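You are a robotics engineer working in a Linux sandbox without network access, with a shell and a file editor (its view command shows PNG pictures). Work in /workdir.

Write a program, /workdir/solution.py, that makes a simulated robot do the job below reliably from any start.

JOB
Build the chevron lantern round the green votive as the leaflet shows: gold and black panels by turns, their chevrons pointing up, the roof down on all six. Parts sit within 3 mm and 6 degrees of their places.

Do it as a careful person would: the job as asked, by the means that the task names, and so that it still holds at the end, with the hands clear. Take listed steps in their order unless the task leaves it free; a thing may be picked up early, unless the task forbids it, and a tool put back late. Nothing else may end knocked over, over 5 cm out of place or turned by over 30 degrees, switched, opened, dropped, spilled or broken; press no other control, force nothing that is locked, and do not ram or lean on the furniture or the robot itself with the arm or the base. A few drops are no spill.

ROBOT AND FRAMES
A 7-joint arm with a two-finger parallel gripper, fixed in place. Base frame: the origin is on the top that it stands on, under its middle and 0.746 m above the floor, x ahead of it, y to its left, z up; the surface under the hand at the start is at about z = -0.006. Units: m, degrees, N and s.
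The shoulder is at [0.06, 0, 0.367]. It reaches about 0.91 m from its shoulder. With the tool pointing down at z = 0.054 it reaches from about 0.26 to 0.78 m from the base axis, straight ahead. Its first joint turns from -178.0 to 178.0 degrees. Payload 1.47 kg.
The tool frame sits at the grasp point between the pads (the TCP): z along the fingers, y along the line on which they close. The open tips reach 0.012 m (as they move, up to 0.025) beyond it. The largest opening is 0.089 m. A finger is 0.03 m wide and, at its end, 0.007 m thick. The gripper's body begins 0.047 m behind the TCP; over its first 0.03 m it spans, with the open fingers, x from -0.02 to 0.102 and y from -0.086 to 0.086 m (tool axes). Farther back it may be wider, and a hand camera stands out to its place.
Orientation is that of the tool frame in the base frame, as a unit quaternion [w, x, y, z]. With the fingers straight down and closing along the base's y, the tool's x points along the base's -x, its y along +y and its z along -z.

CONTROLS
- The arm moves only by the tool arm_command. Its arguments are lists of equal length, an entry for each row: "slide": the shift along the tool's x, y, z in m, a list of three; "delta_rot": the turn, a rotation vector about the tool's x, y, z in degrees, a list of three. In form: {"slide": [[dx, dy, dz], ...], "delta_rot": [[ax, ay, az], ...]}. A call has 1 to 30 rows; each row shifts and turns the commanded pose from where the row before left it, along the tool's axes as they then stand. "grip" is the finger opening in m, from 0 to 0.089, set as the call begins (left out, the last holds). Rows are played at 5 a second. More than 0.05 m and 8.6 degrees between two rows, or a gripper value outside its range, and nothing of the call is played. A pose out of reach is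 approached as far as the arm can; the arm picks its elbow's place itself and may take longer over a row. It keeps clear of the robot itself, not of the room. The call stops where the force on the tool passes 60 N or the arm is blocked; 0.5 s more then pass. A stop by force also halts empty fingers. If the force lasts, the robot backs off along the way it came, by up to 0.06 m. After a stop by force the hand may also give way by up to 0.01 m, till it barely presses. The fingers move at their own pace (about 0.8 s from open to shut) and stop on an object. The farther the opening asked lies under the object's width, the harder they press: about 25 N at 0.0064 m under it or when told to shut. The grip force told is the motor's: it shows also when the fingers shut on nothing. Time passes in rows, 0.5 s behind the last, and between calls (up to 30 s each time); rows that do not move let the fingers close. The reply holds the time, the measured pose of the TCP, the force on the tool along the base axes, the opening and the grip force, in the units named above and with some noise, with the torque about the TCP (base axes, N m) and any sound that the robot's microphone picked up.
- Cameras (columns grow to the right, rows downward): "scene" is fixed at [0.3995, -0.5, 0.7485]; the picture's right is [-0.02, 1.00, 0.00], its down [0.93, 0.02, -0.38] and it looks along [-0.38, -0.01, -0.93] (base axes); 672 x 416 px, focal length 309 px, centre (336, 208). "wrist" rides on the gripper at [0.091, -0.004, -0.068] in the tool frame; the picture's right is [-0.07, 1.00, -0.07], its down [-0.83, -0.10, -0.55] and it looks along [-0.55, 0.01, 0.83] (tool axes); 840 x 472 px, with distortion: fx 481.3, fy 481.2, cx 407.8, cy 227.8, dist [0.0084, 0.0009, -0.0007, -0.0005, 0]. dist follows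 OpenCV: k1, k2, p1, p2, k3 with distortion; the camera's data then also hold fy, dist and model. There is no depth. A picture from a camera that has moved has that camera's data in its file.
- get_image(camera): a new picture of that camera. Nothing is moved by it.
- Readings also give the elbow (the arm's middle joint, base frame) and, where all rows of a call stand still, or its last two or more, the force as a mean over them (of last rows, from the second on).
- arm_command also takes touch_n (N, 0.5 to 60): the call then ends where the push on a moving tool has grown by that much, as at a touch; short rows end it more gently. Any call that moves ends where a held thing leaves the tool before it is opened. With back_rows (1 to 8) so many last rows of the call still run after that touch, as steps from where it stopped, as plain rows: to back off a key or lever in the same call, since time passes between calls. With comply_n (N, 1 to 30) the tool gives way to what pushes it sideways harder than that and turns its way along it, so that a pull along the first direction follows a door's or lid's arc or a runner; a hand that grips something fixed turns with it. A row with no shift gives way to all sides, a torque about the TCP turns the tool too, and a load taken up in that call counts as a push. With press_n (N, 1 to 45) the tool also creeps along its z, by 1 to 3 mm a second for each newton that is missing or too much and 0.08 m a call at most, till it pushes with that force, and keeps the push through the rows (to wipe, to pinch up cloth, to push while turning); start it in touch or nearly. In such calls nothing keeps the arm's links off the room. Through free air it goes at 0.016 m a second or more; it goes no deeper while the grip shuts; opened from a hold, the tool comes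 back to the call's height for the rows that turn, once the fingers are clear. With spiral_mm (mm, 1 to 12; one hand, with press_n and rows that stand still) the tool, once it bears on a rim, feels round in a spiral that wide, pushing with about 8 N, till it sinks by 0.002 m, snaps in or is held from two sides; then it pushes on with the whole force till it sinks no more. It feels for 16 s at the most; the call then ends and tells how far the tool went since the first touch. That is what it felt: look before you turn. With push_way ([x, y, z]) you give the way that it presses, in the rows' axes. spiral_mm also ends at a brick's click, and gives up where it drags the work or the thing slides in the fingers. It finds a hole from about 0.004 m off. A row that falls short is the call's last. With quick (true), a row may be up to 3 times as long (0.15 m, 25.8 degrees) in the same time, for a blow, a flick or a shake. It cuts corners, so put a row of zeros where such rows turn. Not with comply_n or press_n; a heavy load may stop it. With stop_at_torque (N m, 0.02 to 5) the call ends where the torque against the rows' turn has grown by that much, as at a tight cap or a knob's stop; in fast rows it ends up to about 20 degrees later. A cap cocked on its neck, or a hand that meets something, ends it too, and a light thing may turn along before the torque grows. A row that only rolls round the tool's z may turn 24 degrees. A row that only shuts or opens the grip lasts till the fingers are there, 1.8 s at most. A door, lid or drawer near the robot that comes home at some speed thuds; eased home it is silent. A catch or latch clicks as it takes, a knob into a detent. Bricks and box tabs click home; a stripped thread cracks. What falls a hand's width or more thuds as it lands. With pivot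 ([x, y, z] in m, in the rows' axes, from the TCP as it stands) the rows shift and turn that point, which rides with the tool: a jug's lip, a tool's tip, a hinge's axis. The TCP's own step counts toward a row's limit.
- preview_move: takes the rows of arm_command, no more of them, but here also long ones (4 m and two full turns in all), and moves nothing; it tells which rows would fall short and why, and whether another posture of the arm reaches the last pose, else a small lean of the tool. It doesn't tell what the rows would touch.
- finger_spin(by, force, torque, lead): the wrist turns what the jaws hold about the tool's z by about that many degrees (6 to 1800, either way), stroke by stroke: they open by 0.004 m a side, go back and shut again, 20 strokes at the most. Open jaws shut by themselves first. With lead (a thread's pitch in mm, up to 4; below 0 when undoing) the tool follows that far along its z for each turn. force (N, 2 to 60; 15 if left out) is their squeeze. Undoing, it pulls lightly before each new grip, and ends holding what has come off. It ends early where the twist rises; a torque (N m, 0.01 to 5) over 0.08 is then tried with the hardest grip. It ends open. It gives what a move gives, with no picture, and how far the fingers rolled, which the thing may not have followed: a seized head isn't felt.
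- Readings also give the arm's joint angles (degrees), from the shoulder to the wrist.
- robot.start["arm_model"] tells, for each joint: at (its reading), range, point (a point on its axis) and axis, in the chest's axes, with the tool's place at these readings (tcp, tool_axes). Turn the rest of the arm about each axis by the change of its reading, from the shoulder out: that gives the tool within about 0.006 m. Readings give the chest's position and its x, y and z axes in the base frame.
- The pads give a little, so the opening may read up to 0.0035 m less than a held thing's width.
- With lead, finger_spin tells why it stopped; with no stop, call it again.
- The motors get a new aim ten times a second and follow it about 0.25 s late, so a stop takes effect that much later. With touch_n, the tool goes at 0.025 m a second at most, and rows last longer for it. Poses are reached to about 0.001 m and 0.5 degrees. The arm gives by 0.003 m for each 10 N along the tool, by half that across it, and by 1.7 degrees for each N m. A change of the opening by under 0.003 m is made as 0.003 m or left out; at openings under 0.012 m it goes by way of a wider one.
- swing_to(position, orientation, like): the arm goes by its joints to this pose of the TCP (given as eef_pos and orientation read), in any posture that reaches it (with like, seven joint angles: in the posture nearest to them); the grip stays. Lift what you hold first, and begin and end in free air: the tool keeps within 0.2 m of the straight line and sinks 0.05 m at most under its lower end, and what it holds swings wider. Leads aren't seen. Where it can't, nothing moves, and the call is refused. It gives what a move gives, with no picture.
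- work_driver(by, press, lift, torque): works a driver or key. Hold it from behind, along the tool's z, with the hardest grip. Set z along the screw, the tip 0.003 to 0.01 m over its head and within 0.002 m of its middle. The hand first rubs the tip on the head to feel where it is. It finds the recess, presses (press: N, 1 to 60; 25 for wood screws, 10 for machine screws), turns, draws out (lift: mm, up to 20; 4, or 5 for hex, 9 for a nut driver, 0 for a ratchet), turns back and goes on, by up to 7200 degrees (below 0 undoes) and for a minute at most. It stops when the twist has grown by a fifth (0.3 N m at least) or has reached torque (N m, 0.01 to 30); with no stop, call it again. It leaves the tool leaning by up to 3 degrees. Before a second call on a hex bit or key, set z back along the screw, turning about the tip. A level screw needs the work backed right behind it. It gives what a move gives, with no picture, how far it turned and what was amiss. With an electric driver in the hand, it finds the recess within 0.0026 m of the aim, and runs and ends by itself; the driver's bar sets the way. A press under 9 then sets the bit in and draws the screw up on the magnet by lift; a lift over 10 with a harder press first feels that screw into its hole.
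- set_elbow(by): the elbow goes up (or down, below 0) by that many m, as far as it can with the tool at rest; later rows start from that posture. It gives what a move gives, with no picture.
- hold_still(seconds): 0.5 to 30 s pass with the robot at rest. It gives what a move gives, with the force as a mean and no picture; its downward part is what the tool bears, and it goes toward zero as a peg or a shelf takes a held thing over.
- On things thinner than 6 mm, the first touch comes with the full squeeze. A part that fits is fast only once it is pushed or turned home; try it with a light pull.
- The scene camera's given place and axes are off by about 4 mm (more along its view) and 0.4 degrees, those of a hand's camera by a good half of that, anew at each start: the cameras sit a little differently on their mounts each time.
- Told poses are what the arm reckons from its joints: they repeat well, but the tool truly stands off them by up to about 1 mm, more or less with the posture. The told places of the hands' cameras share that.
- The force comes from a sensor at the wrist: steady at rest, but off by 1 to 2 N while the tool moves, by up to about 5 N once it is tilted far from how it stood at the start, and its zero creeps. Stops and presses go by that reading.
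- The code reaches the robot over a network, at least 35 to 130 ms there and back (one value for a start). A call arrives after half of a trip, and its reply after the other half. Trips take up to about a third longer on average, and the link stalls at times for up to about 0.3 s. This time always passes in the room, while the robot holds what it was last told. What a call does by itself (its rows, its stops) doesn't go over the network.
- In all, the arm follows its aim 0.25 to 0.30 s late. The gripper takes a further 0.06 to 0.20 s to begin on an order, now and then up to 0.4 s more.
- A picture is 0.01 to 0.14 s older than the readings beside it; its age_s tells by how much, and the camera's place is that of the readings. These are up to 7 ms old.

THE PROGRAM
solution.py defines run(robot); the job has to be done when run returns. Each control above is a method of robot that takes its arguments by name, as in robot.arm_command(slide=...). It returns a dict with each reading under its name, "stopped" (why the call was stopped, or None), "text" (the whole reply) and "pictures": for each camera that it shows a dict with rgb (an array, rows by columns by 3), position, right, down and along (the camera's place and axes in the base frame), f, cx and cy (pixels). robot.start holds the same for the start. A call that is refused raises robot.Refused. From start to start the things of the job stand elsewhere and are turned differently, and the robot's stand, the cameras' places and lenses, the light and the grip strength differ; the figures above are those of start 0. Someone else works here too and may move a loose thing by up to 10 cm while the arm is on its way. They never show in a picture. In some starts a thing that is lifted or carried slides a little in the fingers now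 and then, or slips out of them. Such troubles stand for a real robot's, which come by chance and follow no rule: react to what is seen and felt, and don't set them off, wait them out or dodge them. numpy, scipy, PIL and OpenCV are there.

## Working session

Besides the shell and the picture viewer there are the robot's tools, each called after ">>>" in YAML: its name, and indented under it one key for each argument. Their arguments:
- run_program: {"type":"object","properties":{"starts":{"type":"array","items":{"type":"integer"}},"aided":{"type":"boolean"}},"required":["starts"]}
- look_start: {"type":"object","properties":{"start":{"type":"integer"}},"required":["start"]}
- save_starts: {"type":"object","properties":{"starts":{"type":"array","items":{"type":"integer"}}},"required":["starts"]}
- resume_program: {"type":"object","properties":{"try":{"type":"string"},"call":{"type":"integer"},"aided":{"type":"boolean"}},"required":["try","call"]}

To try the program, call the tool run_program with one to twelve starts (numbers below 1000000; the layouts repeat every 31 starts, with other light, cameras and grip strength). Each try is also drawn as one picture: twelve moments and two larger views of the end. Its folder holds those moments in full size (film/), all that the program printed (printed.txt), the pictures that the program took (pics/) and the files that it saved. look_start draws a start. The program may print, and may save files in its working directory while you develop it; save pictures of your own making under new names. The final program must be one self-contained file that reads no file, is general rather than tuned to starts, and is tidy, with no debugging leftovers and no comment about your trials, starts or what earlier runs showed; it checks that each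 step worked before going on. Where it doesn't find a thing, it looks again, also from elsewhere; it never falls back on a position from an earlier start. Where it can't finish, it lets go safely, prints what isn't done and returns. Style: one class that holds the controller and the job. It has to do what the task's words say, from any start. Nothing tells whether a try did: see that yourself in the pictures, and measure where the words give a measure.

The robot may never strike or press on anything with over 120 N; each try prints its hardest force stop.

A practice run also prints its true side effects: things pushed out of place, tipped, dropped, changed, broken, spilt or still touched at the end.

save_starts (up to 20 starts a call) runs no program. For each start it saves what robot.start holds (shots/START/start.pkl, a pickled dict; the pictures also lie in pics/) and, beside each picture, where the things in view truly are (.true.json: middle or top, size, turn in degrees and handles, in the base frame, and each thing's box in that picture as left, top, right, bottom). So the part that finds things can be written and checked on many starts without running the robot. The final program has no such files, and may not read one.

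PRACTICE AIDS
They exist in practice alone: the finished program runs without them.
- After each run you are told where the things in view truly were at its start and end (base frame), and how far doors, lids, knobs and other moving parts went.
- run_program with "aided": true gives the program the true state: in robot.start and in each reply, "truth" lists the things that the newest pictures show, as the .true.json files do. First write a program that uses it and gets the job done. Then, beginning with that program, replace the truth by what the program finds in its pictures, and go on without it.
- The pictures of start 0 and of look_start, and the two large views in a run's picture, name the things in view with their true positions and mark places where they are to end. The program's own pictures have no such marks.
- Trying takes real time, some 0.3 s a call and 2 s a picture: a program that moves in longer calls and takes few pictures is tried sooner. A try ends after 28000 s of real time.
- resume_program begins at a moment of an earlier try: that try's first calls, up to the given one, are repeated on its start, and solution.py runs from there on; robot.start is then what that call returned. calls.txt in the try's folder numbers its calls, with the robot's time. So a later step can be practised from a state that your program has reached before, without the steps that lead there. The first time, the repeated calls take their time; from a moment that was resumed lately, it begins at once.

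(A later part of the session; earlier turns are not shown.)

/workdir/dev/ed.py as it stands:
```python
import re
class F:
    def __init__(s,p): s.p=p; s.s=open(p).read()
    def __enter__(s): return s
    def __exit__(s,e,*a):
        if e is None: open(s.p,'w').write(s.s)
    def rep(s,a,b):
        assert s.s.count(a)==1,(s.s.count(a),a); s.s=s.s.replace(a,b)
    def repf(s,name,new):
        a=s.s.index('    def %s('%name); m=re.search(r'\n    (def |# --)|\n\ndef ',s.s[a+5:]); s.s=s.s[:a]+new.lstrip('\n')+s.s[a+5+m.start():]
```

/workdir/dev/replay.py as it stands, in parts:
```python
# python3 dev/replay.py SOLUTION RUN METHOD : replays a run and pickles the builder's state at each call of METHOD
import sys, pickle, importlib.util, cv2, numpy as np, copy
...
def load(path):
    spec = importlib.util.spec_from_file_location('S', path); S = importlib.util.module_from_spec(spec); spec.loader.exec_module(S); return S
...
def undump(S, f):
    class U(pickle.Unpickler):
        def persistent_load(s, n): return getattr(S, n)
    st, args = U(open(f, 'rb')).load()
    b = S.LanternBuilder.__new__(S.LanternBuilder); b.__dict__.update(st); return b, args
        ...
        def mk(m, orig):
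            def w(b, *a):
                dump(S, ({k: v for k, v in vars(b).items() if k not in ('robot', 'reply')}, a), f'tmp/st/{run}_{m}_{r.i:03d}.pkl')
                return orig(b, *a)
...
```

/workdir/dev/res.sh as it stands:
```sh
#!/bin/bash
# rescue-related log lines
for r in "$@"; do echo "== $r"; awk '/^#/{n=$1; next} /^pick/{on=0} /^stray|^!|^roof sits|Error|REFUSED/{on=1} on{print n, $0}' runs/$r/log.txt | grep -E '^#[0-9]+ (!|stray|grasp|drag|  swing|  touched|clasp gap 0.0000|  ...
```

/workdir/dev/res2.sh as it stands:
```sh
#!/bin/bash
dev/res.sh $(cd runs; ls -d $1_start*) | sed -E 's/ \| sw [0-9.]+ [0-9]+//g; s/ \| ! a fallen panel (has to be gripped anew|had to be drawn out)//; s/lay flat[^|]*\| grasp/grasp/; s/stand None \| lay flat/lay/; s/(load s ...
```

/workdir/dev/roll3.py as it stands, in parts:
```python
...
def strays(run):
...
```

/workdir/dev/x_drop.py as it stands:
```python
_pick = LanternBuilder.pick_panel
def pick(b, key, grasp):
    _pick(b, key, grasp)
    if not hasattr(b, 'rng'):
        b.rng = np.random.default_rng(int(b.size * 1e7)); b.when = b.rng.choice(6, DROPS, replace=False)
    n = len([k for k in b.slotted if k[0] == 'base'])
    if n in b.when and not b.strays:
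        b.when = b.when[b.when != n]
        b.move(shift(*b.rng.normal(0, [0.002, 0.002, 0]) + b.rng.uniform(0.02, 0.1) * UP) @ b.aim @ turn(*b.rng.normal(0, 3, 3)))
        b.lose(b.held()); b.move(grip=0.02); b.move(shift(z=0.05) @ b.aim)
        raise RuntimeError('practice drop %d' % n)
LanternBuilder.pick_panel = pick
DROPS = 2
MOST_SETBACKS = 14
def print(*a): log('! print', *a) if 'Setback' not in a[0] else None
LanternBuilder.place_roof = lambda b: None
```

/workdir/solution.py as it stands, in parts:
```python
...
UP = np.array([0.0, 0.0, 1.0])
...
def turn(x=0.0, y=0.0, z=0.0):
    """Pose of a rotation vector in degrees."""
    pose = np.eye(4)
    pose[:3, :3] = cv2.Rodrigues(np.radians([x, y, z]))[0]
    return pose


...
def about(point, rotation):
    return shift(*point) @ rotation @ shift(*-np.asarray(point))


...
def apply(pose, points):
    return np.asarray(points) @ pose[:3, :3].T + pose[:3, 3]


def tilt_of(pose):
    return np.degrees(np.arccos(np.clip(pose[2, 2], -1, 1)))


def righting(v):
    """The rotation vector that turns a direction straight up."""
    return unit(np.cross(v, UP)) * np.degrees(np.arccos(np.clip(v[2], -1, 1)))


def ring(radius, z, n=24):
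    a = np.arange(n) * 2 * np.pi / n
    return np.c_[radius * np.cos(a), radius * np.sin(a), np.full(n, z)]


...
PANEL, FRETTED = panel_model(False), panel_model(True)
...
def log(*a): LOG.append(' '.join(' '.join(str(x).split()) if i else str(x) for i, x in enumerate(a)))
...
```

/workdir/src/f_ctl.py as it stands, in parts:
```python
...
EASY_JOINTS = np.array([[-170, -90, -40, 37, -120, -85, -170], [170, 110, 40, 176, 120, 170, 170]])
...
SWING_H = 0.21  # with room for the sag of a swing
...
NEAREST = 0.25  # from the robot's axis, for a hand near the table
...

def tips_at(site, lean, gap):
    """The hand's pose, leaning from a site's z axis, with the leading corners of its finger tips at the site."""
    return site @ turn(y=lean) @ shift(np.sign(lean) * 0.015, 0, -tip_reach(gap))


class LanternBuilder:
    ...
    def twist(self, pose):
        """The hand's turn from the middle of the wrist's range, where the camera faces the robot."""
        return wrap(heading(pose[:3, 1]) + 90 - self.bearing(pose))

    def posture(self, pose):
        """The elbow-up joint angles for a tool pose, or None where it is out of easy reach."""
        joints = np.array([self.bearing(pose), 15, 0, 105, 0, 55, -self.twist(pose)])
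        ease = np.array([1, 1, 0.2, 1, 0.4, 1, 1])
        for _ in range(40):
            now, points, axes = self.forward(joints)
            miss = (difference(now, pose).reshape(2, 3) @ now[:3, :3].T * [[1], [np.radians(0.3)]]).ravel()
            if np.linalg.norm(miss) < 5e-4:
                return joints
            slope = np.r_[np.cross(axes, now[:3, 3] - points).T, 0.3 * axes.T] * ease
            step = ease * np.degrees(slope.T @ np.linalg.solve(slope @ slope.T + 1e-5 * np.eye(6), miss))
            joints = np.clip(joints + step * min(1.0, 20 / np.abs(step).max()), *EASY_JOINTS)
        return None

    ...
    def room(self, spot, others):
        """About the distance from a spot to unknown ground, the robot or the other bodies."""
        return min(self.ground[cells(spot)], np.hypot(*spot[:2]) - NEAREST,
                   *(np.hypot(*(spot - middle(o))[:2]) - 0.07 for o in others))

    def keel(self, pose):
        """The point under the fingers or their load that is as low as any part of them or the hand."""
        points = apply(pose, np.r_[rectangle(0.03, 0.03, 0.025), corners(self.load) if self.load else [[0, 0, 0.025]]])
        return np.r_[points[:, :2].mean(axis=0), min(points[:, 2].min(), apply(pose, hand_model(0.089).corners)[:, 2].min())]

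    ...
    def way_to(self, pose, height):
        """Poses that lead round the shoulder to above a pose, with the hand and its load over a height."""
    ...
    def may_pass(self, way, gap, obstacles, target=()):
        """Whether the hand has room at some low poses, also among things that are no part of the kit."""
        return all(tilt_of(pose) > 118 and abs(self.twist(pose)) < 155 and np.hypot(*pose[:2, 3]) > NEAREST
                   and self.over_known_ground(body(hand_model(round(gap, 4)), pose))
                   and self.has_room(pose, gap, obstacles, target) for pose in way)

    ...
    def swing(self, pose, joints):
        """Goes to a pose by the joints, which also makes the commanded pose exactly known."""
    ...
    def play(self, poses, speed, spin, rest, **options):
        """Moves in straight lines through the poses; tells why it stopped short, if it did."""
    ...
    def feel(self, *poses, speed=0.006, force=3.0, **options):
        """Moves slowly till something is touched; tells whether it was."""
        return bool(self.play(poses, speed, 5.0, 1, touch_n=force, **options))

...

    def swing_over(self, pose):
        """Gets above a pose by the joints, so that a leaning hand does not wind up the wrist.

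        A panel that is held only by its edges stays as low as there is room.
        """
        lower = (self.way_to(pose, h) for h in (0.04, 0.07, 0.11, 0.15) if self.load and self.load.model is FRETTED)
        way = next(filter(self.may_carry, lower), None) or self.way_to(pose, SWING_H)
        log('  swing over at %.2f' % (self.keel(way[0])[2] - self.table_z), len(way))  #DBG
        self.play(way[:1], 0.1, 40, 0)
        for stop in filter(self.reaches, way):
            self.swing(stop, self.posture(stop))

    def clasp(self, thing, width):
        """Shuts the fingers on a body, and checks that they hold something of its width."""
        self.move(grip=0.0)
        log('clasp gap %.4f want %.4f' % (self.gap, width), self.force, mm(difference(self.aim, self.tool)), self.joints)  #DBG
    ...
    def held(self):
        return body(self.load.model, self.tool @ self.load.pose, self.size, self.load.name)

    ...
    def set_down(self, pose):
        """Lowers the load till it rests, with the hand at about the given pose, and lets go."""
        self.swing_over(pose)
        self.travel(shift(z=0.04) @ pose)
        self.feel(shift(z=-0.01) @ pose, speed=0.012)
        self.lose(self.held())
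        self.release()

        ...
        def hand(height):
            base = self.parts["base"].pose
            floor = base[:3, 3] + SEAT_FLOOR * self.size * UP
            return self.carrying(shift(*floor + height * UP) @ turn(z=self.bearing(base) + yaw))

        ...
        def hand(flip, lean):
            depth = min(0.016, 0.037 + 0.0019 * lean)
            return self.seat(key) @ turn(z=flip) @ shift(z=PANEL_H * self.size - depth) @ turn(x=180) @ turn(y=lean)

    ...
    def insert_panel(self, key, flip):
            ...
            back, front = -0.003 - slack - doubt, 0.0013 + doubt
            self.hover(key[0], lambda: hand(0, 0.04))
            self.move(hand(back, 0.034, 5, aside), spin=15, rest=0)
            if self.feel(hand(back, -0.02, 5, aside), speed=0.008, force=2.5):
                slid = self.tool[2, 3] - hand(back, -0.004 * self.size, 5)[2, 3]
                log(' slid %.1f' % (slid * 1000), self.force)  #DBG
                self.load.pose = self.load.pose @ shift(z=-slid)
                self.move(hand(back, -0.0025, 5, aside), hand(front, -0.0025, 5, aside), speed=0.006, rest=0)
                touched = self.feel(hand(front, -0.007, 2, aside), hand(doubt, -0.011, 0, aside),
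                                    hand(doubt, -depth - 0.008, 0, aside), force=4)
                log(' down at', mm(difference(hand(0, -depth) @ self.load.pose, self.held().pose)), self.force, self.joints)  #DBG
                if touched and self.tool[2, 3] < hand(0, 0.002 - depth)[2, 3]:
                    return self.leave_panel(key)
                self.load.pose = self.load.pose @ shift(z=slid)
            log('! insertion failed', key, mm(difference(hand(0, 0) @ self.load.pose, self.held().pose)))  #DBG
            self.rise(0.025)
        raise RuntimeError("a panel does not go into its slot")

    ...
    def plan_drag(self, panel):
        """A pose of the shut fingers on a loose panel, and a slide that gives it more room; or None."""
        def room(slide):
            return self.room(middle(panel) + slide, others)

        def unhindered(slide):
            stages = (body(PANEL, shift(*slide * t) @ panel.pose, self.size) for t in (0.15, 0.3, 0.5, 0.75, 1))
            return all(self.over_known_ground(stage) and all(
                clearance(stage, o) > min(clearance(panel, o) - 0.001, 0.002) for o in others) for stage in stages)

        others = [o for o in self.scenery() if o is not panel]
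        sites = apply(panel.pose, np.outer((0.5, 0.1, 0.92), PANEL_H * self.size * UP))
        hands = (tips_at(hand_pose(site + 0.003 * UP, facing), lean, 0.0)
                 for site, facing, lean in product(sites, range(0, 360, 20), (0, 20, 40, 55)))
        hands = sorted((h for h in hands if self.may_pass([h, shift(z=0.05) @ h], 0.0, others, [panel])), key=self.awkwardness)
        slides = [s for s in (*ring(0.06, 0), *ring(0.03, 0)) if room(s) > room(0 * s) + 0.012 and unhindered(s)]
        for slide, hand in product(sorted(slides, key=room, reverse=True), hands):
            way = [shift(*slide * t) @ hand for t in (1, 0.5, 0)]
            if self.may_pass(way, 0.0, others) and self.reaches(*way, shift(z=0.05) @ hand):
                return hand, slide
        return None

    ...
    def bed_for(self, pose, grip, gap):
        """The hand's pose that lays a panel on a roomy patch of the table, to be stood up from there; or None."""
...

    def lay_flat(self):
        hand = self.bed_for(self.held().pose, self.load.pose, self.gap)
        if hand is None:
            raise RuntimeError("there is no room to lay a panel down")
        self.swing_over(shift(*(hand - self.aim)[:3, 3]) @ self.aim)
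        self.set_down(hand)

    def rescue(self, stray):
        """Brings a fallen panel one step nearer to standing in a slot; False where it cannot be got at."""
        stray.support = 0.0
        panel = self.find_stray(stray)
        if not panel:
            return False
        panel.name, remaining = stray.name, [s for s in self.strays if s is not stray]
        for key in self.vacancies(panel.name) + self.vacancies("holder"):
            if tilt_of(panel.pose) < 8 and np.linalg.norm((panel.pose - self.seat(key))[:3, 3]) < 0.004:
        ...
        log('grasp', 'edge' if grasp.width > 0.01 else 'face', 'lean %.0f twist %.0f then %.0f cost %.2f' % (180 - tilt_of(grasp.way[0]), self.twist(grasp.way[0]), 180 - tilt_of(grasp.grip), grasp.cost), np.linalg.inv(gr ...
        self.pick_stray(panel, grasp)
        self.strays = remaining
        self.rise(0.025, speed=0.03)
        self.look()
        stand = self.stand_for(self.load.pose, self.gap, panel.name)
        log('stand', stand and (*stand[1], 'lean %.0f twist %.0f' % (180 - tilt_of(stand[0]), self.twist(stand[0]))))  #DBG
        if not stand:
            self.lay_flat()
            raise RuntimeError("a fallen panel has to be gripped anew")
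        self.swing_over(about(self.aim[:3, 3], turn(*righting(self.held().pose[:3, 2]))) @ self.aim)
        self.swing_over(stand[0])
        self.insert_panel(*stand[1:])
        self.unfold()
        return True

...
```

View /workdir/tmp/p.png

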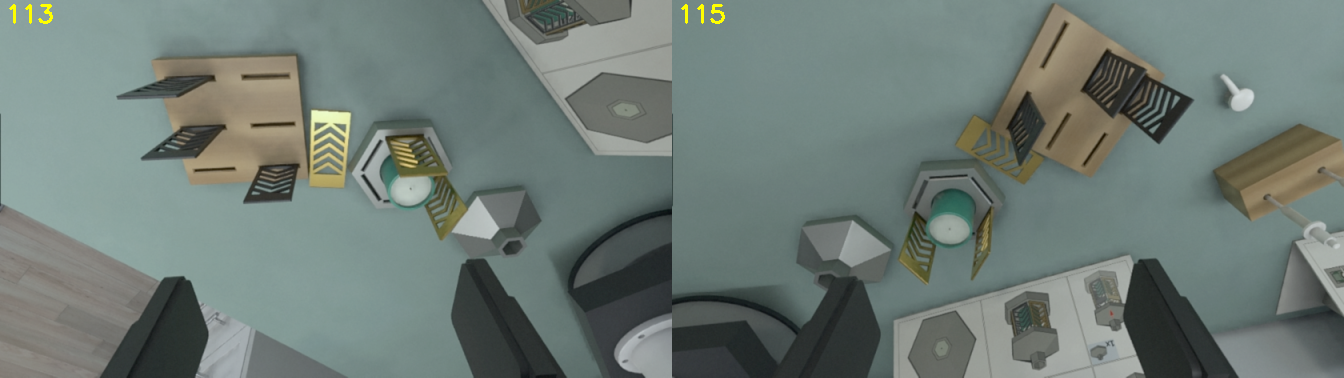

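```bash
cd /workdir && python3 - <<'EOF'
import sys; sys.path.insert(0,'dev')
from ed import F
with F('src/f_ctl.py') as f:
    f.rep('''        slides = [s for s in (*ring(0.06, 0), *ring(0.03, 0)) if room(s) > room(0 * s) + 0.012 and unhindered(s)]
''','''        slides = [s for length in (0.09, 0.06, 0.03) for s in ring(length, 0, 90) if room(s) > room(0) + 0.012 and unhindered(s)]
''')
    f.repf('swing_over','''
    def swing_over(self, pose):
        """Gets above a pose by the joints, turning only while upright, so that the wrist does not wind up.

        A panel that is held only by its edges stays as low as there is room.
        """
        for stage in (plumb(self.aim), plumb(pose), pose):
            lower = (self.way_to(stage, h) for h in (0.04, 0.07, 0.11, 0.15) if self.load and self.load.model is FRETTED)
            way = next(filter(self.may_carry, lower), None) or self.way_to(stage, SWING_H)
            log('  swing over at %.2f' % (self.keel(way[0])[2] - self.table_z), len(way))  #DBG
            self.play(way[:1], 0.1, 40, 0)
            arrivals = [self.swing(stop, self.posture(stop)) for stop in filter(self.reaches, way)]
        if not any(arrivals[-2:]):
            raise RuntimeError("the arm does not get into the posture it needs")
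''')
    f.rep('''def tips_at(''','''def plumb(hand):
    """The hand's pose with its fingers turned straight down."""
    return about(hand[:3, 3], turn(*righting(-hand[:3, 2]))) @ hand


def tips_at(''')
    f.rep('''        ease = np.array([1, 1, 0.2, 1, 0.4, 1, 1])
''','''        ease, limits = np.array([1, 1, 0.2, 1, 0.4, 1, 1]), EASY_JOINTS.copy()
        if tilt_of(pose) < 145:
            limits[1, 3] -= 10  # a leaning hand needs more room in the crook of the elbow
''')
    f.rep('*EASY_JOINTS)','*limits)')
    f.rep('''                touched = self.feel(hand(front, -0.007, 2, aside), hand(doubt, -0.011, 0, aside),
                                    hand(doubt, -depth - 0.008, 0, aside), force=4)
''','''                front += (self.tool - self.aim)[:3, 3] @ self.held().pose[:3, 0] - 0.4 * slack
                touched = self.feel(hand(front, -0.007, 2, aside), hand(front - 0.0007, -0.011, 0, aside),
                                    hand(front - 0.0007, -depth - 0.008, 0, aside), force=4)
''')
with F('dev/replay.py') as f:
    f.rep("('robot', 'reply')","('robot', 'reply', 'table_views')")
EOF
./mk.sh dev/x_drop.py; timeout 120 python3 dev/replay.py dev/sol_025.py 025_start17 next_move; cat > dev/why4.py <<'EOF'
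import sys,glob,time; sys.path.insert(0,'dev')
from replay import *
S = load('solution.py')
for f in sorted(glob.glob('tmp/st/%s*'%sys.argv[1]))[1:]:
    b,a=undump(S,f); t=time.time(); r=b.plan_drag(b.strays[0])
    print(f[11:], r and (r[1].round(3),180-S.tilt_of(r[0]),b.twist(r[0])),'%.1fs'%(time.time()-t))
EOF
python3 dev/why4.py 025_start17_next
```

```text
start17_next_move_063.pkl (array([0.055, 0.071, 0.   ]), np.float64(39.99999999999997), np.float64(-43.06615654759025)) 0.2s
start17_next_move_089.pkl (array([0.055, 0.071, 0.   ]), np.float64(39.99999999999997), np.float64(-43.05873605496845)) 0.3s
start17_next_move_115.pkl (array([-0.05 , -0.075,  0.   ]), np.float64(40.0), np.float64(106.07774830936421)) 0.3s
start17_next_move_141.pkl (array([-0.05 , -0.075,  0.   ]), np.float64(0.0), np.float64(-62.68521321659546)) 0.3s
start17_next_move_167.pkl (array([-0.05 , -0.075,  0.   ]), np.float64(0.0), np.float64(-14.308732333666171)) 0.3s
start17_next_move_193.pkl (array([-0.05 , -0.075,  0.   ]), np.float64(0.0), np.float64(5.692498822315031)) 0.3s
start17_next_move_219.pkl (array([-0.05 , -0.075,  0.   ]), np.float64(0.0), np.float64(5.681049283083155)) 0.3s
start17_next_move_233.pkl (array([-0.05 , -0.075,  0.   ]), np.float64(0.0), np.float64(5.691919881946035)) 0.3s
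start17_next_move_247.pkl (array([-0.05 , -0.075,  0.   ]), np.float64(0.0), np.float64(5.695195740349561)) 0.3s
start17_next_move_261.pkl (array([-0.05 , -0.075,  0.   ]), np.float64(0.0), np.float64(5.689875870897936)) 0.3s
start17_next_move_275.pkl (array([-0.05 , -0.075,  0.   ]), np.float64(0.0), np.float64(5.691103030009799)) 0.3s
start17_next_move_289.pkl (array([-0.05 , -0.075,  0.   ]), np.float64(0.0), np.float64(5.6912874667774815)) 0.3s
start17_next_move_303.pkl (array([-0.05 , -0.075,  0.   ]), np.float64(0.0), np.float64(5.682539619496623)) 0.3s
start17_next_move_317.pkl (array([-0.05 , -0.075,  0.   ]), np.float64(0.0), np.float64(5.690829733741566)) 0.3s
start17_next_move_331.pkl (array([-0.05 , -0.075,  0.   ]), np.float64(0.0), np.float64(5.673522269588545)) 0.3s
start17_next_move_345.pkl (array([-0.05 , -0.075,  0.   ]), np.float64(0.0), np.float64(5.689316375627271)) 0.3s
start17_next_move_359.pkl (array([-0.05 , -0.075,  0.   ]), np.float64(0.0), np.float64(5.694190696885471)) 0.3s
start17_next_move_373.pkl (array([-0.05 , -0.075,  0.   ]), np.float64(0.0), np.float64(5.692747769557059)) 0.3s
start17_next_move_387.pkl (array([-0.05 , -0.075,  0.   ]), np.float64(0.0), np.float64(5.67595425015196)) 0.3s
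```

```bash
cd /workdir && python3 - <<'EOF'
import sys; sys.path.insert(0,'dev')
from ed import F
with F('src/f_ctl.py') as f:
    f.rep('''        self.swing_over(about(self.aim[:3, 3], turn(*righting(self.held().pose[:3, 2]))) @ self.aim)
''','')
    a=f.s.index('    def lay_flat'); b=f.s.index('    def rescue'); f.s=f.s[:a]+f.s[b:]
    f.rep('''            self.lay_flat()
''','''            bed = self.bed_for(self.held().pose, self.load.pose, self.gap)
            self.set_down(self.load.source if bed is None else bed)
''')
    f.rep('''abs(self.twist(pose)) < 155 and np.hypot(*pose[:2, 3]) > NEAREST
''','''abs(self.twist(pose)) < 155 and np.hypot(*apply(pose, -0.1 * UP)[:2]) > NEAREST
''')
EOF
./mk.sh dev/x_drop.py; cp solution.py dev/sol_026.py
```

```text
(no output)
```

>>> run_program:
  starts: [1,3,4,7,15,17,21,23]
  aided: true

```text
start 1: the program ran to its end; ended at 789 s after 417 calls; force stops 0; side effects: none; picture: runs/026_start1/film.png
truly, at the start (base frame, m): green votive middle [0.057, -0.659, 0.027], turned 50.0 degrees; gold chevron panel middle [0.07, -0.212, 0.058], turned -79.0 degrees; black chevron panel middle [0.128, -0.201, 0.058], turned -79.0 degrees; gold chevron panel middle [0.145, -0.286, 0.058], turned -79.0 degrees; black chevron panel middle [0.187, -0.189, 0.058], turned -79.0 degrees; gold chevron panel middle [0.086, -0.297, 0.058], turned -79.0 degrees; black chevron panel middle [0.203, -0.274, 0.058], turned -79.0 degrees; lantern roof middle [0.244, -0.731, 0.026], turned -16.0 degrees; lantern leaflet middle [0.434, -0.447, 0.118], turned -100.0 degrees; panel holder middle [0.134, -0.244, 0.004], turned -79.0 degrees; lantern base middle [0.134, -0.492, 0.004], turned -113.0 degrees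; pump stem middle [0.315, -0.071, 0.071], turned -99.0 degrees; pump stem middle [0.324, -0.008, 0.071], turned -99.0 degrees; pump head middle [0.178, -0.076, 0.003], turned -109.0 degrees; pump holder middle [0.32, -0.04, 0.021], turned -99.0 degrees
truly, at the end (base frame, m): green votive middle [0.134, -0.492, 0.037], turned 59.0 degrees; gold chevron panel middle [0.181, -0.512, 0.058], turned -112.0 degrees; black chevron panel middle [0.176, -0.46, 0.058], turned 128.0 degrees; gold chevron panel middle [0.095, -0.522, 0.058], turned -52.0 degrees; black chevron panel middle [0.141, -0.544, 0.058], turned 8.0 degrees; gold chevron panel middle [0.127, -0.44, 0.058], turned 8.0 degrees; black chevron panel middle [0.086, -0.471, 0.058], turned -112.0 degrees; lantern roof middle [0.244, -0.731, 0.026], turned -16.0 degrees; lantern base middle [0.134, -0.492, 0.004], turned -112.0 degrees; lantern leaflet middle [0.434, -0.447, 0.118], turned -100.0 degrees; panel holder middle [0.134, -0.244, 0.004], turned -79.0 degrees
truly, parts that move: kitchen scale tare button slides from 0 (shut) to 2 (open) mm: -0 at the start, -0 to -0 on the way, -0 at the end

start 3: the program ran to its end; ended at 699 s after 358 calls; force stops 0; side effects: none; picture: runs/026_start3/film.png
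truly, at the start (base frame, m): green votive middle [0.573, 0.164, 0.025], turned 25.0 degrees; gold chevron panel middle [0.238, 0.221, 0.055], turned 17.0 degrees; black chevron panel middle [0.222, 0.275, 0.055], turned 17.0 degrees; gold chevron panel middle [0.3, 0.298, 0.055], turned 17.0 degrees; black chevron panel middle [0.316, 0.244, 0.055], turned 17.0 degrees; gold chevron panel middle [0.206, 0.329, 0.055], turned 17.0 degrees; black chevron panel middle [0.284, 0.352, 0.055], turned 17.0 degrees; lantern roof middle [0.711, 0.389, 0.024], turned 76.0 degrees; lantern leaflet middle [0.438, 0.577, 0.134], turned 8.0 degrees; panel holder middle [0.262, 0.284, 0.004], turned 17.0 degrees; pump stem middle [0.077, 0.348, 0.075], turned 45.0 degrees; lantern base middle [0.526, 0.35, 0.003], turned -22.0 degrees; pump stem middle [0.029, 0.301, 0.075], turned 45.0 degrees; pump holder middle [0.053, 0.325, 0.023], turned 45.0 degrees; pump head middle [0.091, 0.215, 0.004], turned -26.0 degrees
truly, at the end (base frame, m): green votive middle [0.527, 0.35, 0.034], turned 44.0 degrees; gold chevron panel middle [0.574, 0.356, 0.055], turned 98.0 degrees; black chevron panel middle [0.544, 0.393, 0.055], turned 158.0 degrees; gold chevron panel middle [0.496, 0.389, 0.055], turned 38.0 degrees; black chevron panel middle [0.557, 0.312, 0.055], turned 38.0 degrees; gold chevron panel middle [0.509, 0.307, 0.055], turned -22.0 degrees; black chevron panel middle [0.477, 0.342, 0.055], turned 98.0 degrees; lantern roof middle [0.711, 0.389, 0.024], turned 76.0 degrees; lantern base middle [0.526, 0.35, 0.003], turned -22.0 degrees; lantern leaflet middle [0.438, 0.577, 0.134], turned 8.0 degrees; panel holder middle [0.262, 0.284, 0.004], turned 16.0 degrees

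start 4: the program ran to its end; ended at 1301 s after 724 calls; force stops 0; side effects: none; picture: runs/026_start4/film.png
truly, at the start (base frame, m): green votive middle [0.399, -0.492, 0.024], turned -161.0 degrees; gold chevron panel middle [0.469, -0.149, 0.054], turned -87.0 degrees; black chevron panel middle [0.526, -0.147, 0.054], turned -87.0 degrees; gold chevron panel middle [0.474, -0.232, 0.054], turned -87.0 degrees; black chevron panel middle [0.587, -0.226, 0.054], turned -87.0 degrees; gold chevron panel middle [0.583, -0.144, 0.054], turned -87.0 degrees; black chevron panel middle [0.53, -0.229, 0.054], turned -87.0 degrees; lantern roof middle [0.738, -0.486, 0.023], turned 128.0 degrees; pump stem middle [0.445, -0.012, 0.074], turned -38.0 degrees; pump stem middle [0.392, 0.03, 0.074], turned -38.0 degrees; pump holder middle [0.418, 0.008, 0.021], turned -38.0 degrees; pump head middle [0.317, -0.057, 0.003], turned -81.0 degrees; panel holder middle [0.526, -0.188, 0.002], turned -87.0 degrees; pump head middle [0.276, 0.018, 0.003], turned -23.0 degrees; pump collar middle [0.219, 0.082, 0.001], turned -83.0 degrees
truly, at the end (base frame, m): green votive middle [0.581, -0.408, 0.033], turned -144.0 degrees; gold chevron panel middle [0.317, -0.37, -0.008], turned -56.0 degrees; black chevron panel middle [0.528, -0.146, 0.054], turned -87.0 degrees; gold chevron panel middle [0.542, -0.439, 0.054], turned -53.0 degrees; black chevron panel middle [0.588, -0.226, 0.054], turned -87.0 degrees; gold chevron panel middle [0.575, -0.362, 0.054], turned 7.0 degrees; black chevron panel middle [0.532, -0.229, 0.054], turned -87.0 degrees; lantern roof middle [0.738, -0.486, 0.023], turned 128.0 degrees

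start 7: the program ran to its end; ended at 1452 s after 624 calls; force stops 0; side effects: none; picture: runs/026_start7/film.png
truly, at the start (base frame, m): green votive middle [0.523, 0.045, 0.026], turned -51.0 degrees; gold chevron panel middle [0.264, 0.224, 0.058], turned 18.0 degrees; black chevron panel middle [0.164, 0.254, 0.058], turned 18.0 degrees; gold chevron panel middle [0.246, 0.281, 0.058], turned 18.0 degrees; black chevron panel middle [0.182, 0.198, 0.058], turned 18.0 degrees; gold chevron panel middle [0.145, 0.31, 0.058], turned 18.0 degrees; black chevron panel middle [0.227, 0.337, 0.058], turned 18.0 degrees; lantern roof middle [0.693, 0.369, 0.025], turned -2.0 degrees; lantern base middle [0.422, 0.207, 0.003], turned -4.0 degrees; kitchen scale middle [0.82, -0.347, 0.171], turned -81.0 degrees
truly, at the end (base frame, m): green votive middle [0.423, 0.207, 0.036], turned -31.0 degrees; gold chevron panel middle [0.468, 0.229, 0.058], turned 116.0 degrees; black chevron panel middle [0.463, 0.179, 0.058], turned 56.0 degrees; gold chevron panel middle [0.299, 0.285, 0.008], turned 18.0 degrees; black chevron panel middle [0.182, 0.2, 0.057], turned 18.0 degrees; gold chevron panel middle [0.418, 0.156, 0.058], turned -4.0 degrees; black chevron panel middle [0.377, 0.185, 0.058], turned 116.0 degrees; lantern roof middle [0.693, 0.369, 0.025], turned -2.0 degrees; lantern leaflet middle [0.418, 0.575, 0.131], turned 9.0 degrees; panel holder middle [0.206, 0.265, 0.004], turned 18.0 degrees; lantern base middle [0.422, 0.207, 0.003], turned -4.0 degrees; pump stem middle [-0.004, 0.303, 0.068], turned 27.0 degrees

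start 15: the program ran to its end; ended at 1320 s after 739 calls; force stops 0; side effects: gem head1 tipped; gem head1 was pushed out of place; picture: runs/026_start15/film.png
truly, at the start (base frame, m): green votive middle [0.379, 0.294, 0.026], turned 136.0 degrees; gold chevron panel middle [0.713, 0.117, 0.056], turned 179.0 degrees; black chevron panel middle [0.714, 0.175, 0.056], turned 179.0 degrees; gold chevron panel middle [0.628, 0.062, 0.056], turned 179.0 degrees; black chevron panel middle [0.711, 0.06, 0.056], turned 179.0 degrees; gold chevron panel middle [0.63, 0.176, 0.056], turned 179.0 degrees; black chevron panel middle [0.629, 0.119, 0.056], turned 179.0 degrees; lantern roof middle [0.228, 0.139, 0.025], turned 168.0 degrees; lantern base middle [0.448, 0.12, 0.004], turned -135.0 degrees; lantern leaflet middle [0.519, -0.195, 0.122], turned 173.0 degrees; panel holder middle [0.671, 0.121, 0.004], turned 179.0 degrees
truly, at the end (base frame, m): green votive middle [0.448, 0.121, 0.036], turned 111.0 degrees; gold chevron panel middle [0.413, 0.154, 0.056], turned -135.0 degrees; black chevron panel middle [0.4, 0.107, 0.056], turned -75.0 degrees; gold chevron panel middle [0.495, 0.132, 0.056], turned -74.0 degrees; black chevron panel middle [0.482, 0.087, 0.056], turned -135.0 degrees; gold chevron panel middle [0.435, 0.073, 0.056], turned -15.0 degrees; black chevron panel middle [0.46, 0.167, 0.056], turned 165.0 degrees; lantern roof middle [0.228, 0.139, 0.025], turned 168.0 degrees; lantern base middle [0.448, 0.12, 0.004], turned -135.0 degrees; panel holder middle [0.671, 0.121, 0.004], turned 179.0 degrees; lantern leaflet middle [0.519, -0.195, 0.122], turned 173.0 degrees; pump stem middle [0.832, -0.053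, 0.072], turned 141.0 degrees

start 17: the program ran to its end; ended at 1548 s after 523 calls; force stops 0; side effects: none; picture: runs/026_start17/film.png
truly, at the start (base frame, m): green votive middle [0.313, -0.229, 0.024], turned -51.0 degrees; gold chevron panel middle [0.425, -0.52, 0.051], turned 149.0 degrees; black chevron panel middle [0.399, -0.564, 0.051], turned 149.0 degrees; gold chevron panel middle [0.335, -0.525, 0.051], turned 149.0 degrees; black chevron panel middle [0.361, -0.482, 0.051], turned 149.0 degrees; gold chevron panel middle [0.309, -0.569, 0.051], turned 149.0 degrees; black chevron panel middle [0.373, -0.607, 0.051], turned 149.0 degrees; lantern roof middle [0.174, -0.233, 0.023], turned 94.0 degrees; lantern leaflet middle [-0.01, -0.474, 0.117], turned 105.0 degrees; lantern base middle [0.244, -0.393, 0.004], turned 150.0 degrees; panel holder middle [0.368, -0.543, 0.004], turned 149.0 degrees; pump stem middle [0.251, -0.771, 0.069], turned 122.0 degrees; pump head middle [0.369, -0.722, 0.005], turned 135.0 degrees; pump holder middle [0.267, -0.797, 0.022], turned 122.0 degrees
truly, at the end (base frame, m): green votive middle [0.243, -0.391, 0.032], turned -74.0 degrees; gold chevron panel middle [0.537, -0.591, 0.016], turned -123.0 degrees; black chevron panel middle [0.265, -0.429, 0.051], turned 30.0 degrees; gold chevron panel middle [0.221, -0.431, 0.051], turned 150.0 degrees; black chevron panel middle [0.266, -0.353, 0.051], turned 150.0 degrees; gold chevron panel middle [0.222, -0.355, 0.051], turned 30.0 degrees; black chevron panel middle [0.201, -0.392, 0.051], turned 90.0 degrees; lantern roof middle [0.174, -0.233, 0.023], turned 94.0 degrees; lantern base middle [0.243, -0.391,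 0.004], turned 150.0 degrees; panel holder middle [0.368, -0.543, 0.004], turned 149.0 degrees

start 21: the program ran to its end; ended at 1545 s after 803 calls; force stops 1, the hardest at 60 N; side effects: none; picture: runs/026_start21/film.png
truly, at the start (base frame, m): green votive middle [0.476, 0.115, 0.029], turned -95.0 degrees; gold chevron panel middle [0.256, 0.321, 0.06], turned 21.0 degrees; black chevron panel middle [0.178, 0.292, 0.06], turned 21.0 degrees; gold chevron panel middle [0.277, 0.267, 0.06], turned 21.0 degrees; black chevron panel middle [0.218, 0.183, 0.06], turned 21.0 degrees; gold chevron panel middle [0.198, 0.237, 0.06], turned 21.0 degrees; black chevron panel middle [0.297, 0.213, 0.06], turned 21.0 degrees; lantern roof middle [0.645, 0.267, 0.028], turned -88.0 degrees; pump stem middle [0.051, 0.315, 0.082], turned -5.0 degrees; lantern leaflet middle [0.426, 0.543, 0.125], turned 7.0 degrees; panel holder middle [0.238, 0.25, 0.007], turned 21.0 degrees; pump holder middle [0.016, 0.319, 0.028], turned -5.0 degrees; pump head middle [0.068, 0.19, 0.008], turned 20.0 degrees; lantern base middle [0.476, 0.246, 0.007], turned -28.0 degrees
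truly, at the end (base frame, m): green votive middle [0.477, 0.247, 0.039], turned -80.0 degrees; gold chevron panel middle [0.45, 0.287, 0.06], turned 32.0 degrees; black chevron panel middle [0.499, 0.292, 0.06], turned -28.0 degrees; gold chevron panel middle [0.113, 0.322, 0.06], turned 32.0 degrees; black chevron panel middle [0.501, 0.206, 0.06], turned 32.0 degrees; gold chevron panel middle [0.525, 0.248, 0.06], turned 92.0 degrees; black chevron panel middle [0.211, 0.17, -0.003], turned -53.0 degrees; lantern roof middle [0.645, 0.267, 0.028], turned -88.0 degrees; lantern leaflet middle [0.426, 0.543, 0.125], turned 7.0 degrees; pump stem middle [0.043, 0.321, 0.082], turned -1.0 degrees; panel holder middle [0.18, 0.296, 0.007], turned 32.0 degrees; lantern base middle [0.476, 0.247, 0.007], turned -28.0 degrees

start 23: the program ran to its end; ended at 638 s after 346 calls; force stops 0; side effects: none; picture: runs/026_start23/film.png
truly, at the start (base frame, m): green votive middle [0.541, -0.503, 0.027], turned -174.0 degrees; gold chevron panel middle [0.232, -0.223, 0.055], turned -65.0 degrees; black chevron panel middle [0.2, -0.154, 0.055], turned -65.0 degrees; gold chevron panel middle [0.327, -0.178, 0.055], turned -65.0 degrees; black chevron panel middle [0.247, -0.132, 0.055], turned -65.0 degrees; gold chevron panel middle [0.294, -0.109, 0.055], turned -65.0 degrees; black chevron panel middle [0.279, -0.2, 0.055], turned -65.0 degrees; lantern roof middle [0.614, -0.385, 0.026], turned -178.0 degrees; lantern base middle [0.43, -0.284, 0.007], turned -62.0 degrees; lantern leaflet middle [0.635, -0.016, 0.122], turned -51.0 degrees; panel holder middle [0.261, -0.167, 0.007], turned -65.0 degrees; pump stem middle [0.311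, 0.122, 0.084], turned -50.0 degrees
truly, at the end (base frame, m): green votive middle [0.429, -0.283, 0.036], turned -165.0 degrees; gold chevron panel middle [0.391, -0.304, 0.055], turned -61.0 degrees; black chevron panel middle [0.468, -0.261, 0.055], turned -62.0 degrees; gold chevron panel middle [0.43, -0.238, 0.055], turned -2.0 degrees; black chevron panel middle [0.428, -0.329, 0.055], turned -1.0 degrees; gold chevron panel middle [0.468, -0.307, 0.055], turned -121.0 degrees; black chevron panel middle [0.39, -0.26, 0.055], turned 59.0 degrees; lantern roof middle [0.614, -0.385, 0.026], turned -178.0 degrees; lantern base middle [0.429, -0.283, 0.007], turned -61.0 degrees; panel holder middle [0.262, -0.168, 0.007], turned -66.0 degrees; lantern leaflet middle [0.635, -0.016, 0.122], turned -51.0 degrees; pump stem middle [0.311, 0.122, 0.084], turned -50.0 degrees
```

```bash
cd /workdir && dev/res2.sh 026 | sed -E 's/^[0-9]+ (stray.*no panel is left)/\1/; s/ sup [0-9.]+//' | uniq
```

```text
== 026_start1
102 ! practice drop 4
123 stray tilt 4 [ 0.179 -0.191 0.058] roll 0
129 stray stands in ('holder', 3)
149 ! practice drop 5
168 stray tilt 4 [ 0.121 -0.202 0.059] roll -0 | stray stands in ('holder', 4)
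176 ! insertion failed ('base', 5) [-3.44 0.39 -2.58 -0.23 3.1 0.1 ]
184 slid 0.4 | ! insertion failed ('base', 5) [-3.47 0.36 -2.58 -0.06 3.04 -0.02]
192 slid 0.4 | ! insertion failed ('base', 5) [-3.1 1.18 -2.5 -0.07 2.78 0.06]
200 slid 0.5 | ! insertion failed ('base', 5) [-3.04 -0.61 -2.71 -0.28 2.68 0. ]
208 slid 16.6 | ! insertion failed ('base', 5) [ 5.77 2.04 13.38 -0.16 2.47 -0.15]
216 slid 15.0 | ! insertion failed ('base', 5) [ 4.92 -1.85 14.01 0.09 3.76 -0.06] | ! a panel does not go into its slot | REFUSED
255 stray tilt 89 [ 0.164 -0.232 0.017] roll -0 | grasp edge lean 0 twist -14 then 90
273 load | lay 1 -120 [-0.09 -0.52 -0.01] lean 0
305 stray tilt 89 [-0.086 -0.522 -0.007] roll 0 | grasp edge lean 35 twist 57 then 55
328 stand ('holder', 2, 'lean 55 twist -89') | ! lost 639.6 [-0.0705 -0.5379 0.1019]
348 stray tilt 89 [-0.074 -0.534 -0.007] roll -0 | grasp edge lean 35 twist 56 then 55
371 stand ('holder', 2, 'lean 55 twist -89')
391 slid 2.3
417 ! print The lantern is built.
== 026_start15
36 ! practice drop 0
57 stray tilt 90 [ 0.846 0.103 -0.004] roll 0
63 grasp edge lean 25 twist -22 then 115
84 load | lay 1 90 [ 0.37 0.33 -0.01] lean 24 | ! lost 172.3 [0.8324 0.1061 0.0625]
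100 stray tilt 90 [ 0.824 0.11 -0.004] roll 1 | grasp edge lean 20 twist -22 then 110
118 load | lay 1 90 [ 0.37 0.33 -0.01] lean 20 | ! lost 245.7 [0.7366 0.1894 0.1811]
139 stray tilt 84 [0.689 0.229 0.008] roll -19 | grasp edge lean 32 twist -36 then 110
159 load | lay 1 90 [ 0.37 0.33 -0.01] lean 21 | ! lost 329.3 [0.3814 0.3149 0.0627]
189 stray tilt 89 [ 0.368 0.327 -0.004] roll 0 | grasp edge lean 45 twist 91 then 45
214 load | stand ('base', 0, 'lean 42 twist 109')
231 load | slid -0.2
245 ! practice drop 1
264 stray tilt 90 [ 0.509 0.219 -0.005] roll -0 | grasp edge lean 0 twist -31 then 90
282 load | lay 1 90 [ 0.3 0.34 -0.01] lean 0
315 stray tilt 89 [ 0.306 0.342 -0.004] roll 0 | grasp edge lean 50 twist 91 then 40
341 load | stand ('holder', 3, 'lean 38 twist 70') | ! lost 630.3 [0.6331 0.2015 0.0991]
368 stray tilt 90 [0.65 0.185 0.019] roll -0 | grasp edge lean 5 twist 77 then 85
388 load | lay 1 90 [ 0.3 0.34 -0.01] lean 6
420 stray tilt 89 [ 0.302 0.344 -0.004] roll -1 | grasp edge lean 45 twist 95 then 45
444 load | lay 1 90 [ 0.3 0.34 -0.01] lean 45
476 stray tilt 90 [ 0.351 0.31 -0.004] roll 1 | grasp edge lean 50 twist 96 then 40
502 load | stand ('holder', 3, 'lean 38 twist 70')
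521 load | slid 1.2 | ! insertion failed ('holder', 3) [ 0.94 0.01 0.17 -0.1 3.66 -0.36]
529 load | slid 1.6 | ! insertion failed ('holder', 3) [ 0.96 0.02 0.51 -0.05 3.41 -0.23]
537 load | slid 1.0 | ! insertion failed ('holder', 3) [ 1.32 1.13 0.74 -0.37 4.27 -0.21]
545 load | slid 1.4 | ! insertion failed ('holder', 3) [ 1.03 -1.14 0.09 0.12 3.95 0.05]
553 load | slid 4.0 | ! insertion failed ('holder', 3) [ 4.91 2.54 2.59 -0.08 3.08 0.23]
561 load | slid 1.2 | ! insertion failed ('holder', 3) [ 2.88 -2.67 1.73 -0.43 4.07 -0.2 ] | ! a panel does not go into its slot
604 stray tilt 89 [ 0.351 0.311 -0.004] roll 0 | grasp edge lean 50 twist 96 then 40
630 load | stand ('holder', 3, 'lean 37 twist 70')
649 load | slid 1.2
739 ! print The lantern is built.
== 026_start17
36 ! practice drop 0
81 ! the arm stopped: row 6 (row 6: joint 1 at its end (1 is at the shoulder);
239 stray tilt 9 [ 0.238 -0.381 0.066] roll 8
245 ! no panel is left that can be taken
265 stray tilt 9 [ 0.235 -0.394 0.094] roll -2
271 ! no panel is left that can be taken
293 ! no panel is left that can be taken
315 ! no panel is left that can be taken
335 stray tilt 178 [ 0.512 -0.576 0.015] roll -1
341 ! no panel is left that can be taken
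363 ! no panel is left that can be taken
377 stray tilt 177 [ 0.514 -0.575 0.01 ] roll 1
389 ! no panel is left that can be taken
403 stray tilt 2 [ 0.272 -0.436 0.069] roll -3
413 stray tilt 8 [ 0.237 -0.394 0.107] roll -2
419 ! no panel is left that can be taken
439 stray tilt 4 [ 0.24 -0.378 0.076] roll -1
445 ! no panel is left that can be taken
465 stray tilt 8 [ 0.525 -0.583 0.005] roll 8
471 ! no panel is left that can be taken
491 stray tilt 9 [ 0.235 -0.394 0.094] roll -3
497 ! no panel is left that can be taken
519 ! no panel is left that can be taken | ! print Not done: setting the panels, putting on the roof
== 026_start21
52 ! practice drop 1
73 stray tilt 90 [ 0.389 0.305 -0.004] roll 0
79 ! no grasp
105 stray tilt 90 [ 0.388 0.305 -0.003] roll -1 | ! no grasp
109 ! lost 238.9 [0.2966 0.2101 0.2434]
127 stray tilt 89 [ 0.388 0.305 -0.003] roll -0 | ! no grasp
145 drag lean 0 twist -103 [-0.045 0.078 0. ]
183 stray tilt 90 [ 0.345 0.384 -0.004] roll 0 | grasp edge lean 15 twist -16 then 105
201 load | lay 1 -120 [ 0.51 0.03 -0.01] lean 14 | ! lost 469.9 [0.4988 0.0063 0.0932]
230 stray tilt 89 [ 0.51 0.03 -0.003] roll -0 | grasp edge lean 35 twist 57 then 55
253 stand ('holder', 3, 'lean 55 twist -116')
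274 ! not there holder
280 slid 14.6 | ! insertion failed ('holder', 3) [ 2.03 -0.98 13.05 -0.28 3.6 -0.1 ]
288 slid 14.4 | ! insertion failed ('holder', 3) [ 2.09 0.12 12.92 -0.23 3.51 -0.06]
296 slid 14.6 | ! insertion failed ('holder', 3) [ 4. 1.47 12.88 -0.08 3.77 -0.02]
304 slid 14.2 | ! insertion failed ('holder', 3) [ 4.35 -1.8 12.84 -0.35 3.1 0.12]
312 slid 13.7 | ! insertion failed ('holder', 3) [ 6.36 2.03 14.13 -0.24 4.38 -0.05]
320 slid 13.3 | ! insertion failed ('holder', 3) [ 5.37 -2.68 10.16 -0.09 3. -0.09] | ! a panel does not go into its slot
365 stray tilt 89 [ 0.506 0.022 -0.003] roll -1 | grasp edge lean 35 twist 61 then 55
388 stand ('base', 3, 'lean 55 twist 100') | ! lost 764.4 [0.5058 0.021 0.1607]
409 stray tilt 89 [ 0.517 0.039 -0.003] roll 1 | grasp edge lean 45 twist -127 then 45
430 load | stand ('holder', 3, 'lean 43 twist 66') | ! lost 842.7 [0.4811 0.118 0.0995]
454 stray tilt 90 [ 0.423 0.135 -0.003] roll -1 | grasp edge lean 0 twist -76 then 90
471 load | lay 1 -90 [ 0.42 0.05 -0.01] lean 0
500 stray tilt 89 [ 0.417 0.05 -0.003] roll -0 | grasp edge lean 45 twist -91 then 45
520 load | stand ('holder', 3, 'lean 43 twist 64')
543 load | slid 1.3
564 stray tilt 90 [ 0.213 0.17 -0.003] roll 0 | ! no grasp
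590 stray tilt 90 [ 0.213 0.169 -0.004] roll 1 | grasp edge lean 5 twist -16 then 95
604 touched 14.0 | ! something is in the fingers' way
620 stray tilt 90 [ 0.213 0.169 -0.003] roll 1 | grasp edge lean 0 twist -15 then 90
632 touched 15.2 | ! something is in the fingers' way
648 stray tilt 90 [ 0.213 0.169 -0.004] roll 1 | ! no grasp
674 stray tilt 90 [ 0.213 0.169 -0.004] roll 1 | ! no grasp
700 stray tilt 90 [ 0.213 0.169 -0.004] roll 1 | grasp edge lean 10 twist -18 then 100
712 touched 13.6 | ! something is in the fingers' way
728 stray tilt 90 [ 0.213 0.169 -0.004] roll 0 | grasp edge lean 5 twist -13 then 85
740 touched -0.0 | ! the arm stopped: stopped in row 2: the force on the tool passed its limit at 60 N (the readings are from after the stop); th
758 stray tilt 90 [ 0.21 0.17 -0.003] roll 1 | grasp edge lean 20 twist -15 then 110 | ! the arm stopped: row 4 (row 4: the arm would meet the robot's body;
785 stray tilt 90 [ 0.21 0.17 -0.004] roll 1 | grasp edge lean 5 twist -12 then 95
797 touched 14.1 | ! something is in the fingers' way | ! print Not done: setting the panels, putting on the roof
== 026_start23
68 ! practice drop 2
89 stray tilt 90 [ 0.312 -0.128 0.019] roll 0
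95 grasp edge lean 5 twist 60 then 85
112 load | lay 1 0 [ 0.37 -0.51 -0. ] lean 5
144 stray tilt 90 [ 0.375 -0.515 -0.001] roll 1 | grasp edge lean 45 twist -0 then 45
165 load | stand ('holder', 3, 'lean 46 twist 47')
185 load | slid 1.3 | ! insertion failed ('holder', 3) [ 1.26 0.76 0.75 -0.2 4.3 -0.17]
193 load | slid 1.4
223 ! practice drop 3
242 stray tilt 101 [ 0.321 -0.274 0.009] roll -2 | grasp edge lean 56 twist 151 then 45
268 load | stand ('holder', 3, 'lean 45 twist 47')
288 load | slid 1.2
346 ! print The lantern is built.
== 026_start3
102 ! practice drop 4
123 stray tilt 99 [0.408 0.261 0.006] roll -6
129 grasp edge lean 8 twist -51 then 105
149 load | lay 1 -90 [ 0.59 0.09 -0.01] lean 15
181 stray tilt 90 [ 0.592 0.09 -0.006] roll -0 | grasp edge lean 45 twist -91 then 45
195 ! the fallen panel has moved
209 stray tilt 90 [ 0.504 0.096 -0.006] roll -0 | grasp edge lean 45 twist -94 then 45
229 load | stand ('base', 3, 'lean 45 twist -81')
246 load | slid 0.0
260 ! practice drop 5
279 stray tilt 89 [0.237 0.216 0.017] roll 0 | grasp edge lean 40 twist -116 then 50
300 stand ('holder', 5, 'lean 50 twist 51')
323 slid 1.4
341 ! insertion failed ('base', 5) [ -1.63 0.39 -14.16 -0.03 3.37 0.1 ]
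350 slid -0.0
358 ! print The lantern is built.
== 026_start4
38 ! not there base
80 ! practice drop 2
101 stray tilt 89 [ 0.466 -0.149 0.015] roll 0
107 grasp edge lean 20 twist 25 then 110
127 load | lay 1 -90 [ 0.32 -0.37 -0.01] lean 19
161 stray tilt 90 [ 0.317 -0.37 -0.007] roll 0 | grasp edge lean 0 twist -90 then 90
179 load | lay 1 -90 [ 0.32 -0.37 -0.01] lean 0
207 stray tilt 90 [ 0.317 -0.37 -0.007] roll -0 | grasp edge lean 0 twist 90 then 90
229 load | lay 1 -90 [ 0.32 -0.37 -0.01] lean 0
257 stray tilt 90 [ 0.317 -0.37 -0.007] roll 1 | grasp edge lean 5 twist 87 then 95
279 load | lay 1 -90 [ 0.32 -0.37 -0.01] lean 5
307 stray tilt 90 [ 0.317 -0.371 -0.007] roll 1 | grasp edge lean 5 twist -86 then 85
325 load | lay 1 -90 [ 0.32 -0.37 -0.01] lean 5
353 stray tilt 90 [ 0.317 -0.37 -0.007] roll -1 | grasp edge lean 5 twist -93 then 95
371 load | lay 1 -90 [ 0.32 -0.37 -0.01] lean 5
399 stray tilt 90 [ 0.32 -0.38 -0.007] roll 0 | grasp edge lean 10 twist 86 then 80
416 load | lay 1 -90 [ 0.32 -0.37 -0.01] lean 10
444 stray tilt 90 [ 0.318 -0.37 -0.007] roll -0 | grasp edge lean 5 twist 84 then 95
466 load | lay 1 -90 [ 0.32 -0.37 -0.01] lean 5
494 stray tilt 90 [ 0.317 -0.371 -0.007] roll -1 | grasp edge lean 0 twist 94 then 90
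516 load | lay 1 -90 [ 0.32 -0.37 -0.01] lean 1
544 stray tilt 90 [ 0.317 -0.37 -0.007] roll 0 | grasp edge lean 5 twist -96 then 95
562 load | lay 1 -90 [ 0.32 -0.37 -0.01] lean 5 | ! lost 1012.9 [ 0.3548 -0.3448 0.0567]
580 stray tilt 90 [ 0.316 -0.377 -0.007] roll -0 | grasp edge lean 5 twist 88 then 85
602 load | lay 1 -90 [ 0.32 -0.37 -0.01] lean 6
630 stray tilt 90 [ 0.317 -0.37 -0.007] roll -0 | grasp edge lean 15 twist 88 then 75
652 load | lay 1 -90 [ 0.32 -0.37 -0.01] lean 15
681 stray tilt 90 [ 0.317 -0.37 -0.007] roll -0 | grasp edge lean 20 twist 89 then 110
704 load | lay 1 -90 [ 0.32 -0.37 -0.01] lean 20 | ! print Not done: setting the panels, putting on the roof
== 026_start7
36 ! practice drop 0
57 stray tilt 84 [0.224 0.271 0.022] roll 0
63 ! no grasp
89 stray tilt 90 [0.225 0.269 0.018] roll 1 | ! no grasp
115 stray tilt 90 [0.225 0.269 0.018] roll -1 | ! no grasp | drag lean 40 twist 102 [0.09 0.006 0. ]
153 stray tilt 89 [0.297 0.278 0.01 ] roll 40 | ! no grasp
179 stray tilt 89 [0.3 0.279 0.008] roll 35 | ! no grasp | drag lean 0 twist 57 [0.045 0.078 0. ]
213 stray tilt 89 [0.3 0.28 0.008] roll 34 | ! no grasp | drag lean 0 twist 77 [0.045 0.078 0. ]
248 stray tilt 89 [0.3 0.281 0.008] roll 34 | ! no grasp | drag lean 20 twist -3 [0.045 0.078 0. ]
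281 stray tilt 89 [0.299 0.282 0.008] roll 35 | ! no grasp | drag lean 20 twist -9 [0.045 0.078 0. ]
314 stray tilt 90 [0.299 0.282 0.008] roll 35 | ! no grasp
340 stray tilt 89 [0.3 0.282 0.008] roll 35 | ! no grasp | drag lean 20 twist 10 [0.045 0.078 0. ]
372 stray tilt 89 [0.299 0.282 0.008] roll 35 | ! no grasp | drag lean 20 twist -29 [0.045 0.078 0. ]
404 stray tilt 89 [0.298 0.282 0.008] roll 36 | ! no grasp | drag lean 20 twist 30 [0.045 0.078 0. ]
438 stray tilt 89 [0.298 0.283 0.008] roll 36 | ! no grasp | drag lean 20 twist -49 [0.045 0.078 0. ]
469 stray tilt 89 [0.298 0.283 0.008] roll 36 | ! no grasp
495 stray tilt 89 [0.298 0.283 0.008] roll 36 | ! no grasp | drag lean 20 twist 49 [0.045 0.078 0. ]
526 stray tilt 89 [0.297 0.283 0.008] roll 36 | ! no grasp | drag lean 20 twist 69 [0.045 0.078 0. ]
562 stray tilt 89 [0.297 0.283 0.009] roll 37 | ! no grasp | drag lean 20 twist 89 [0.05 0.075 0. ]
598 stray tilt 89 [0.3 0.285 0.007] roll 33 | ! no grasp | drag lean 20 twist -89 [0.045 0.078 0. ] | ! print Not done: setting the panels, putting on the roof
```

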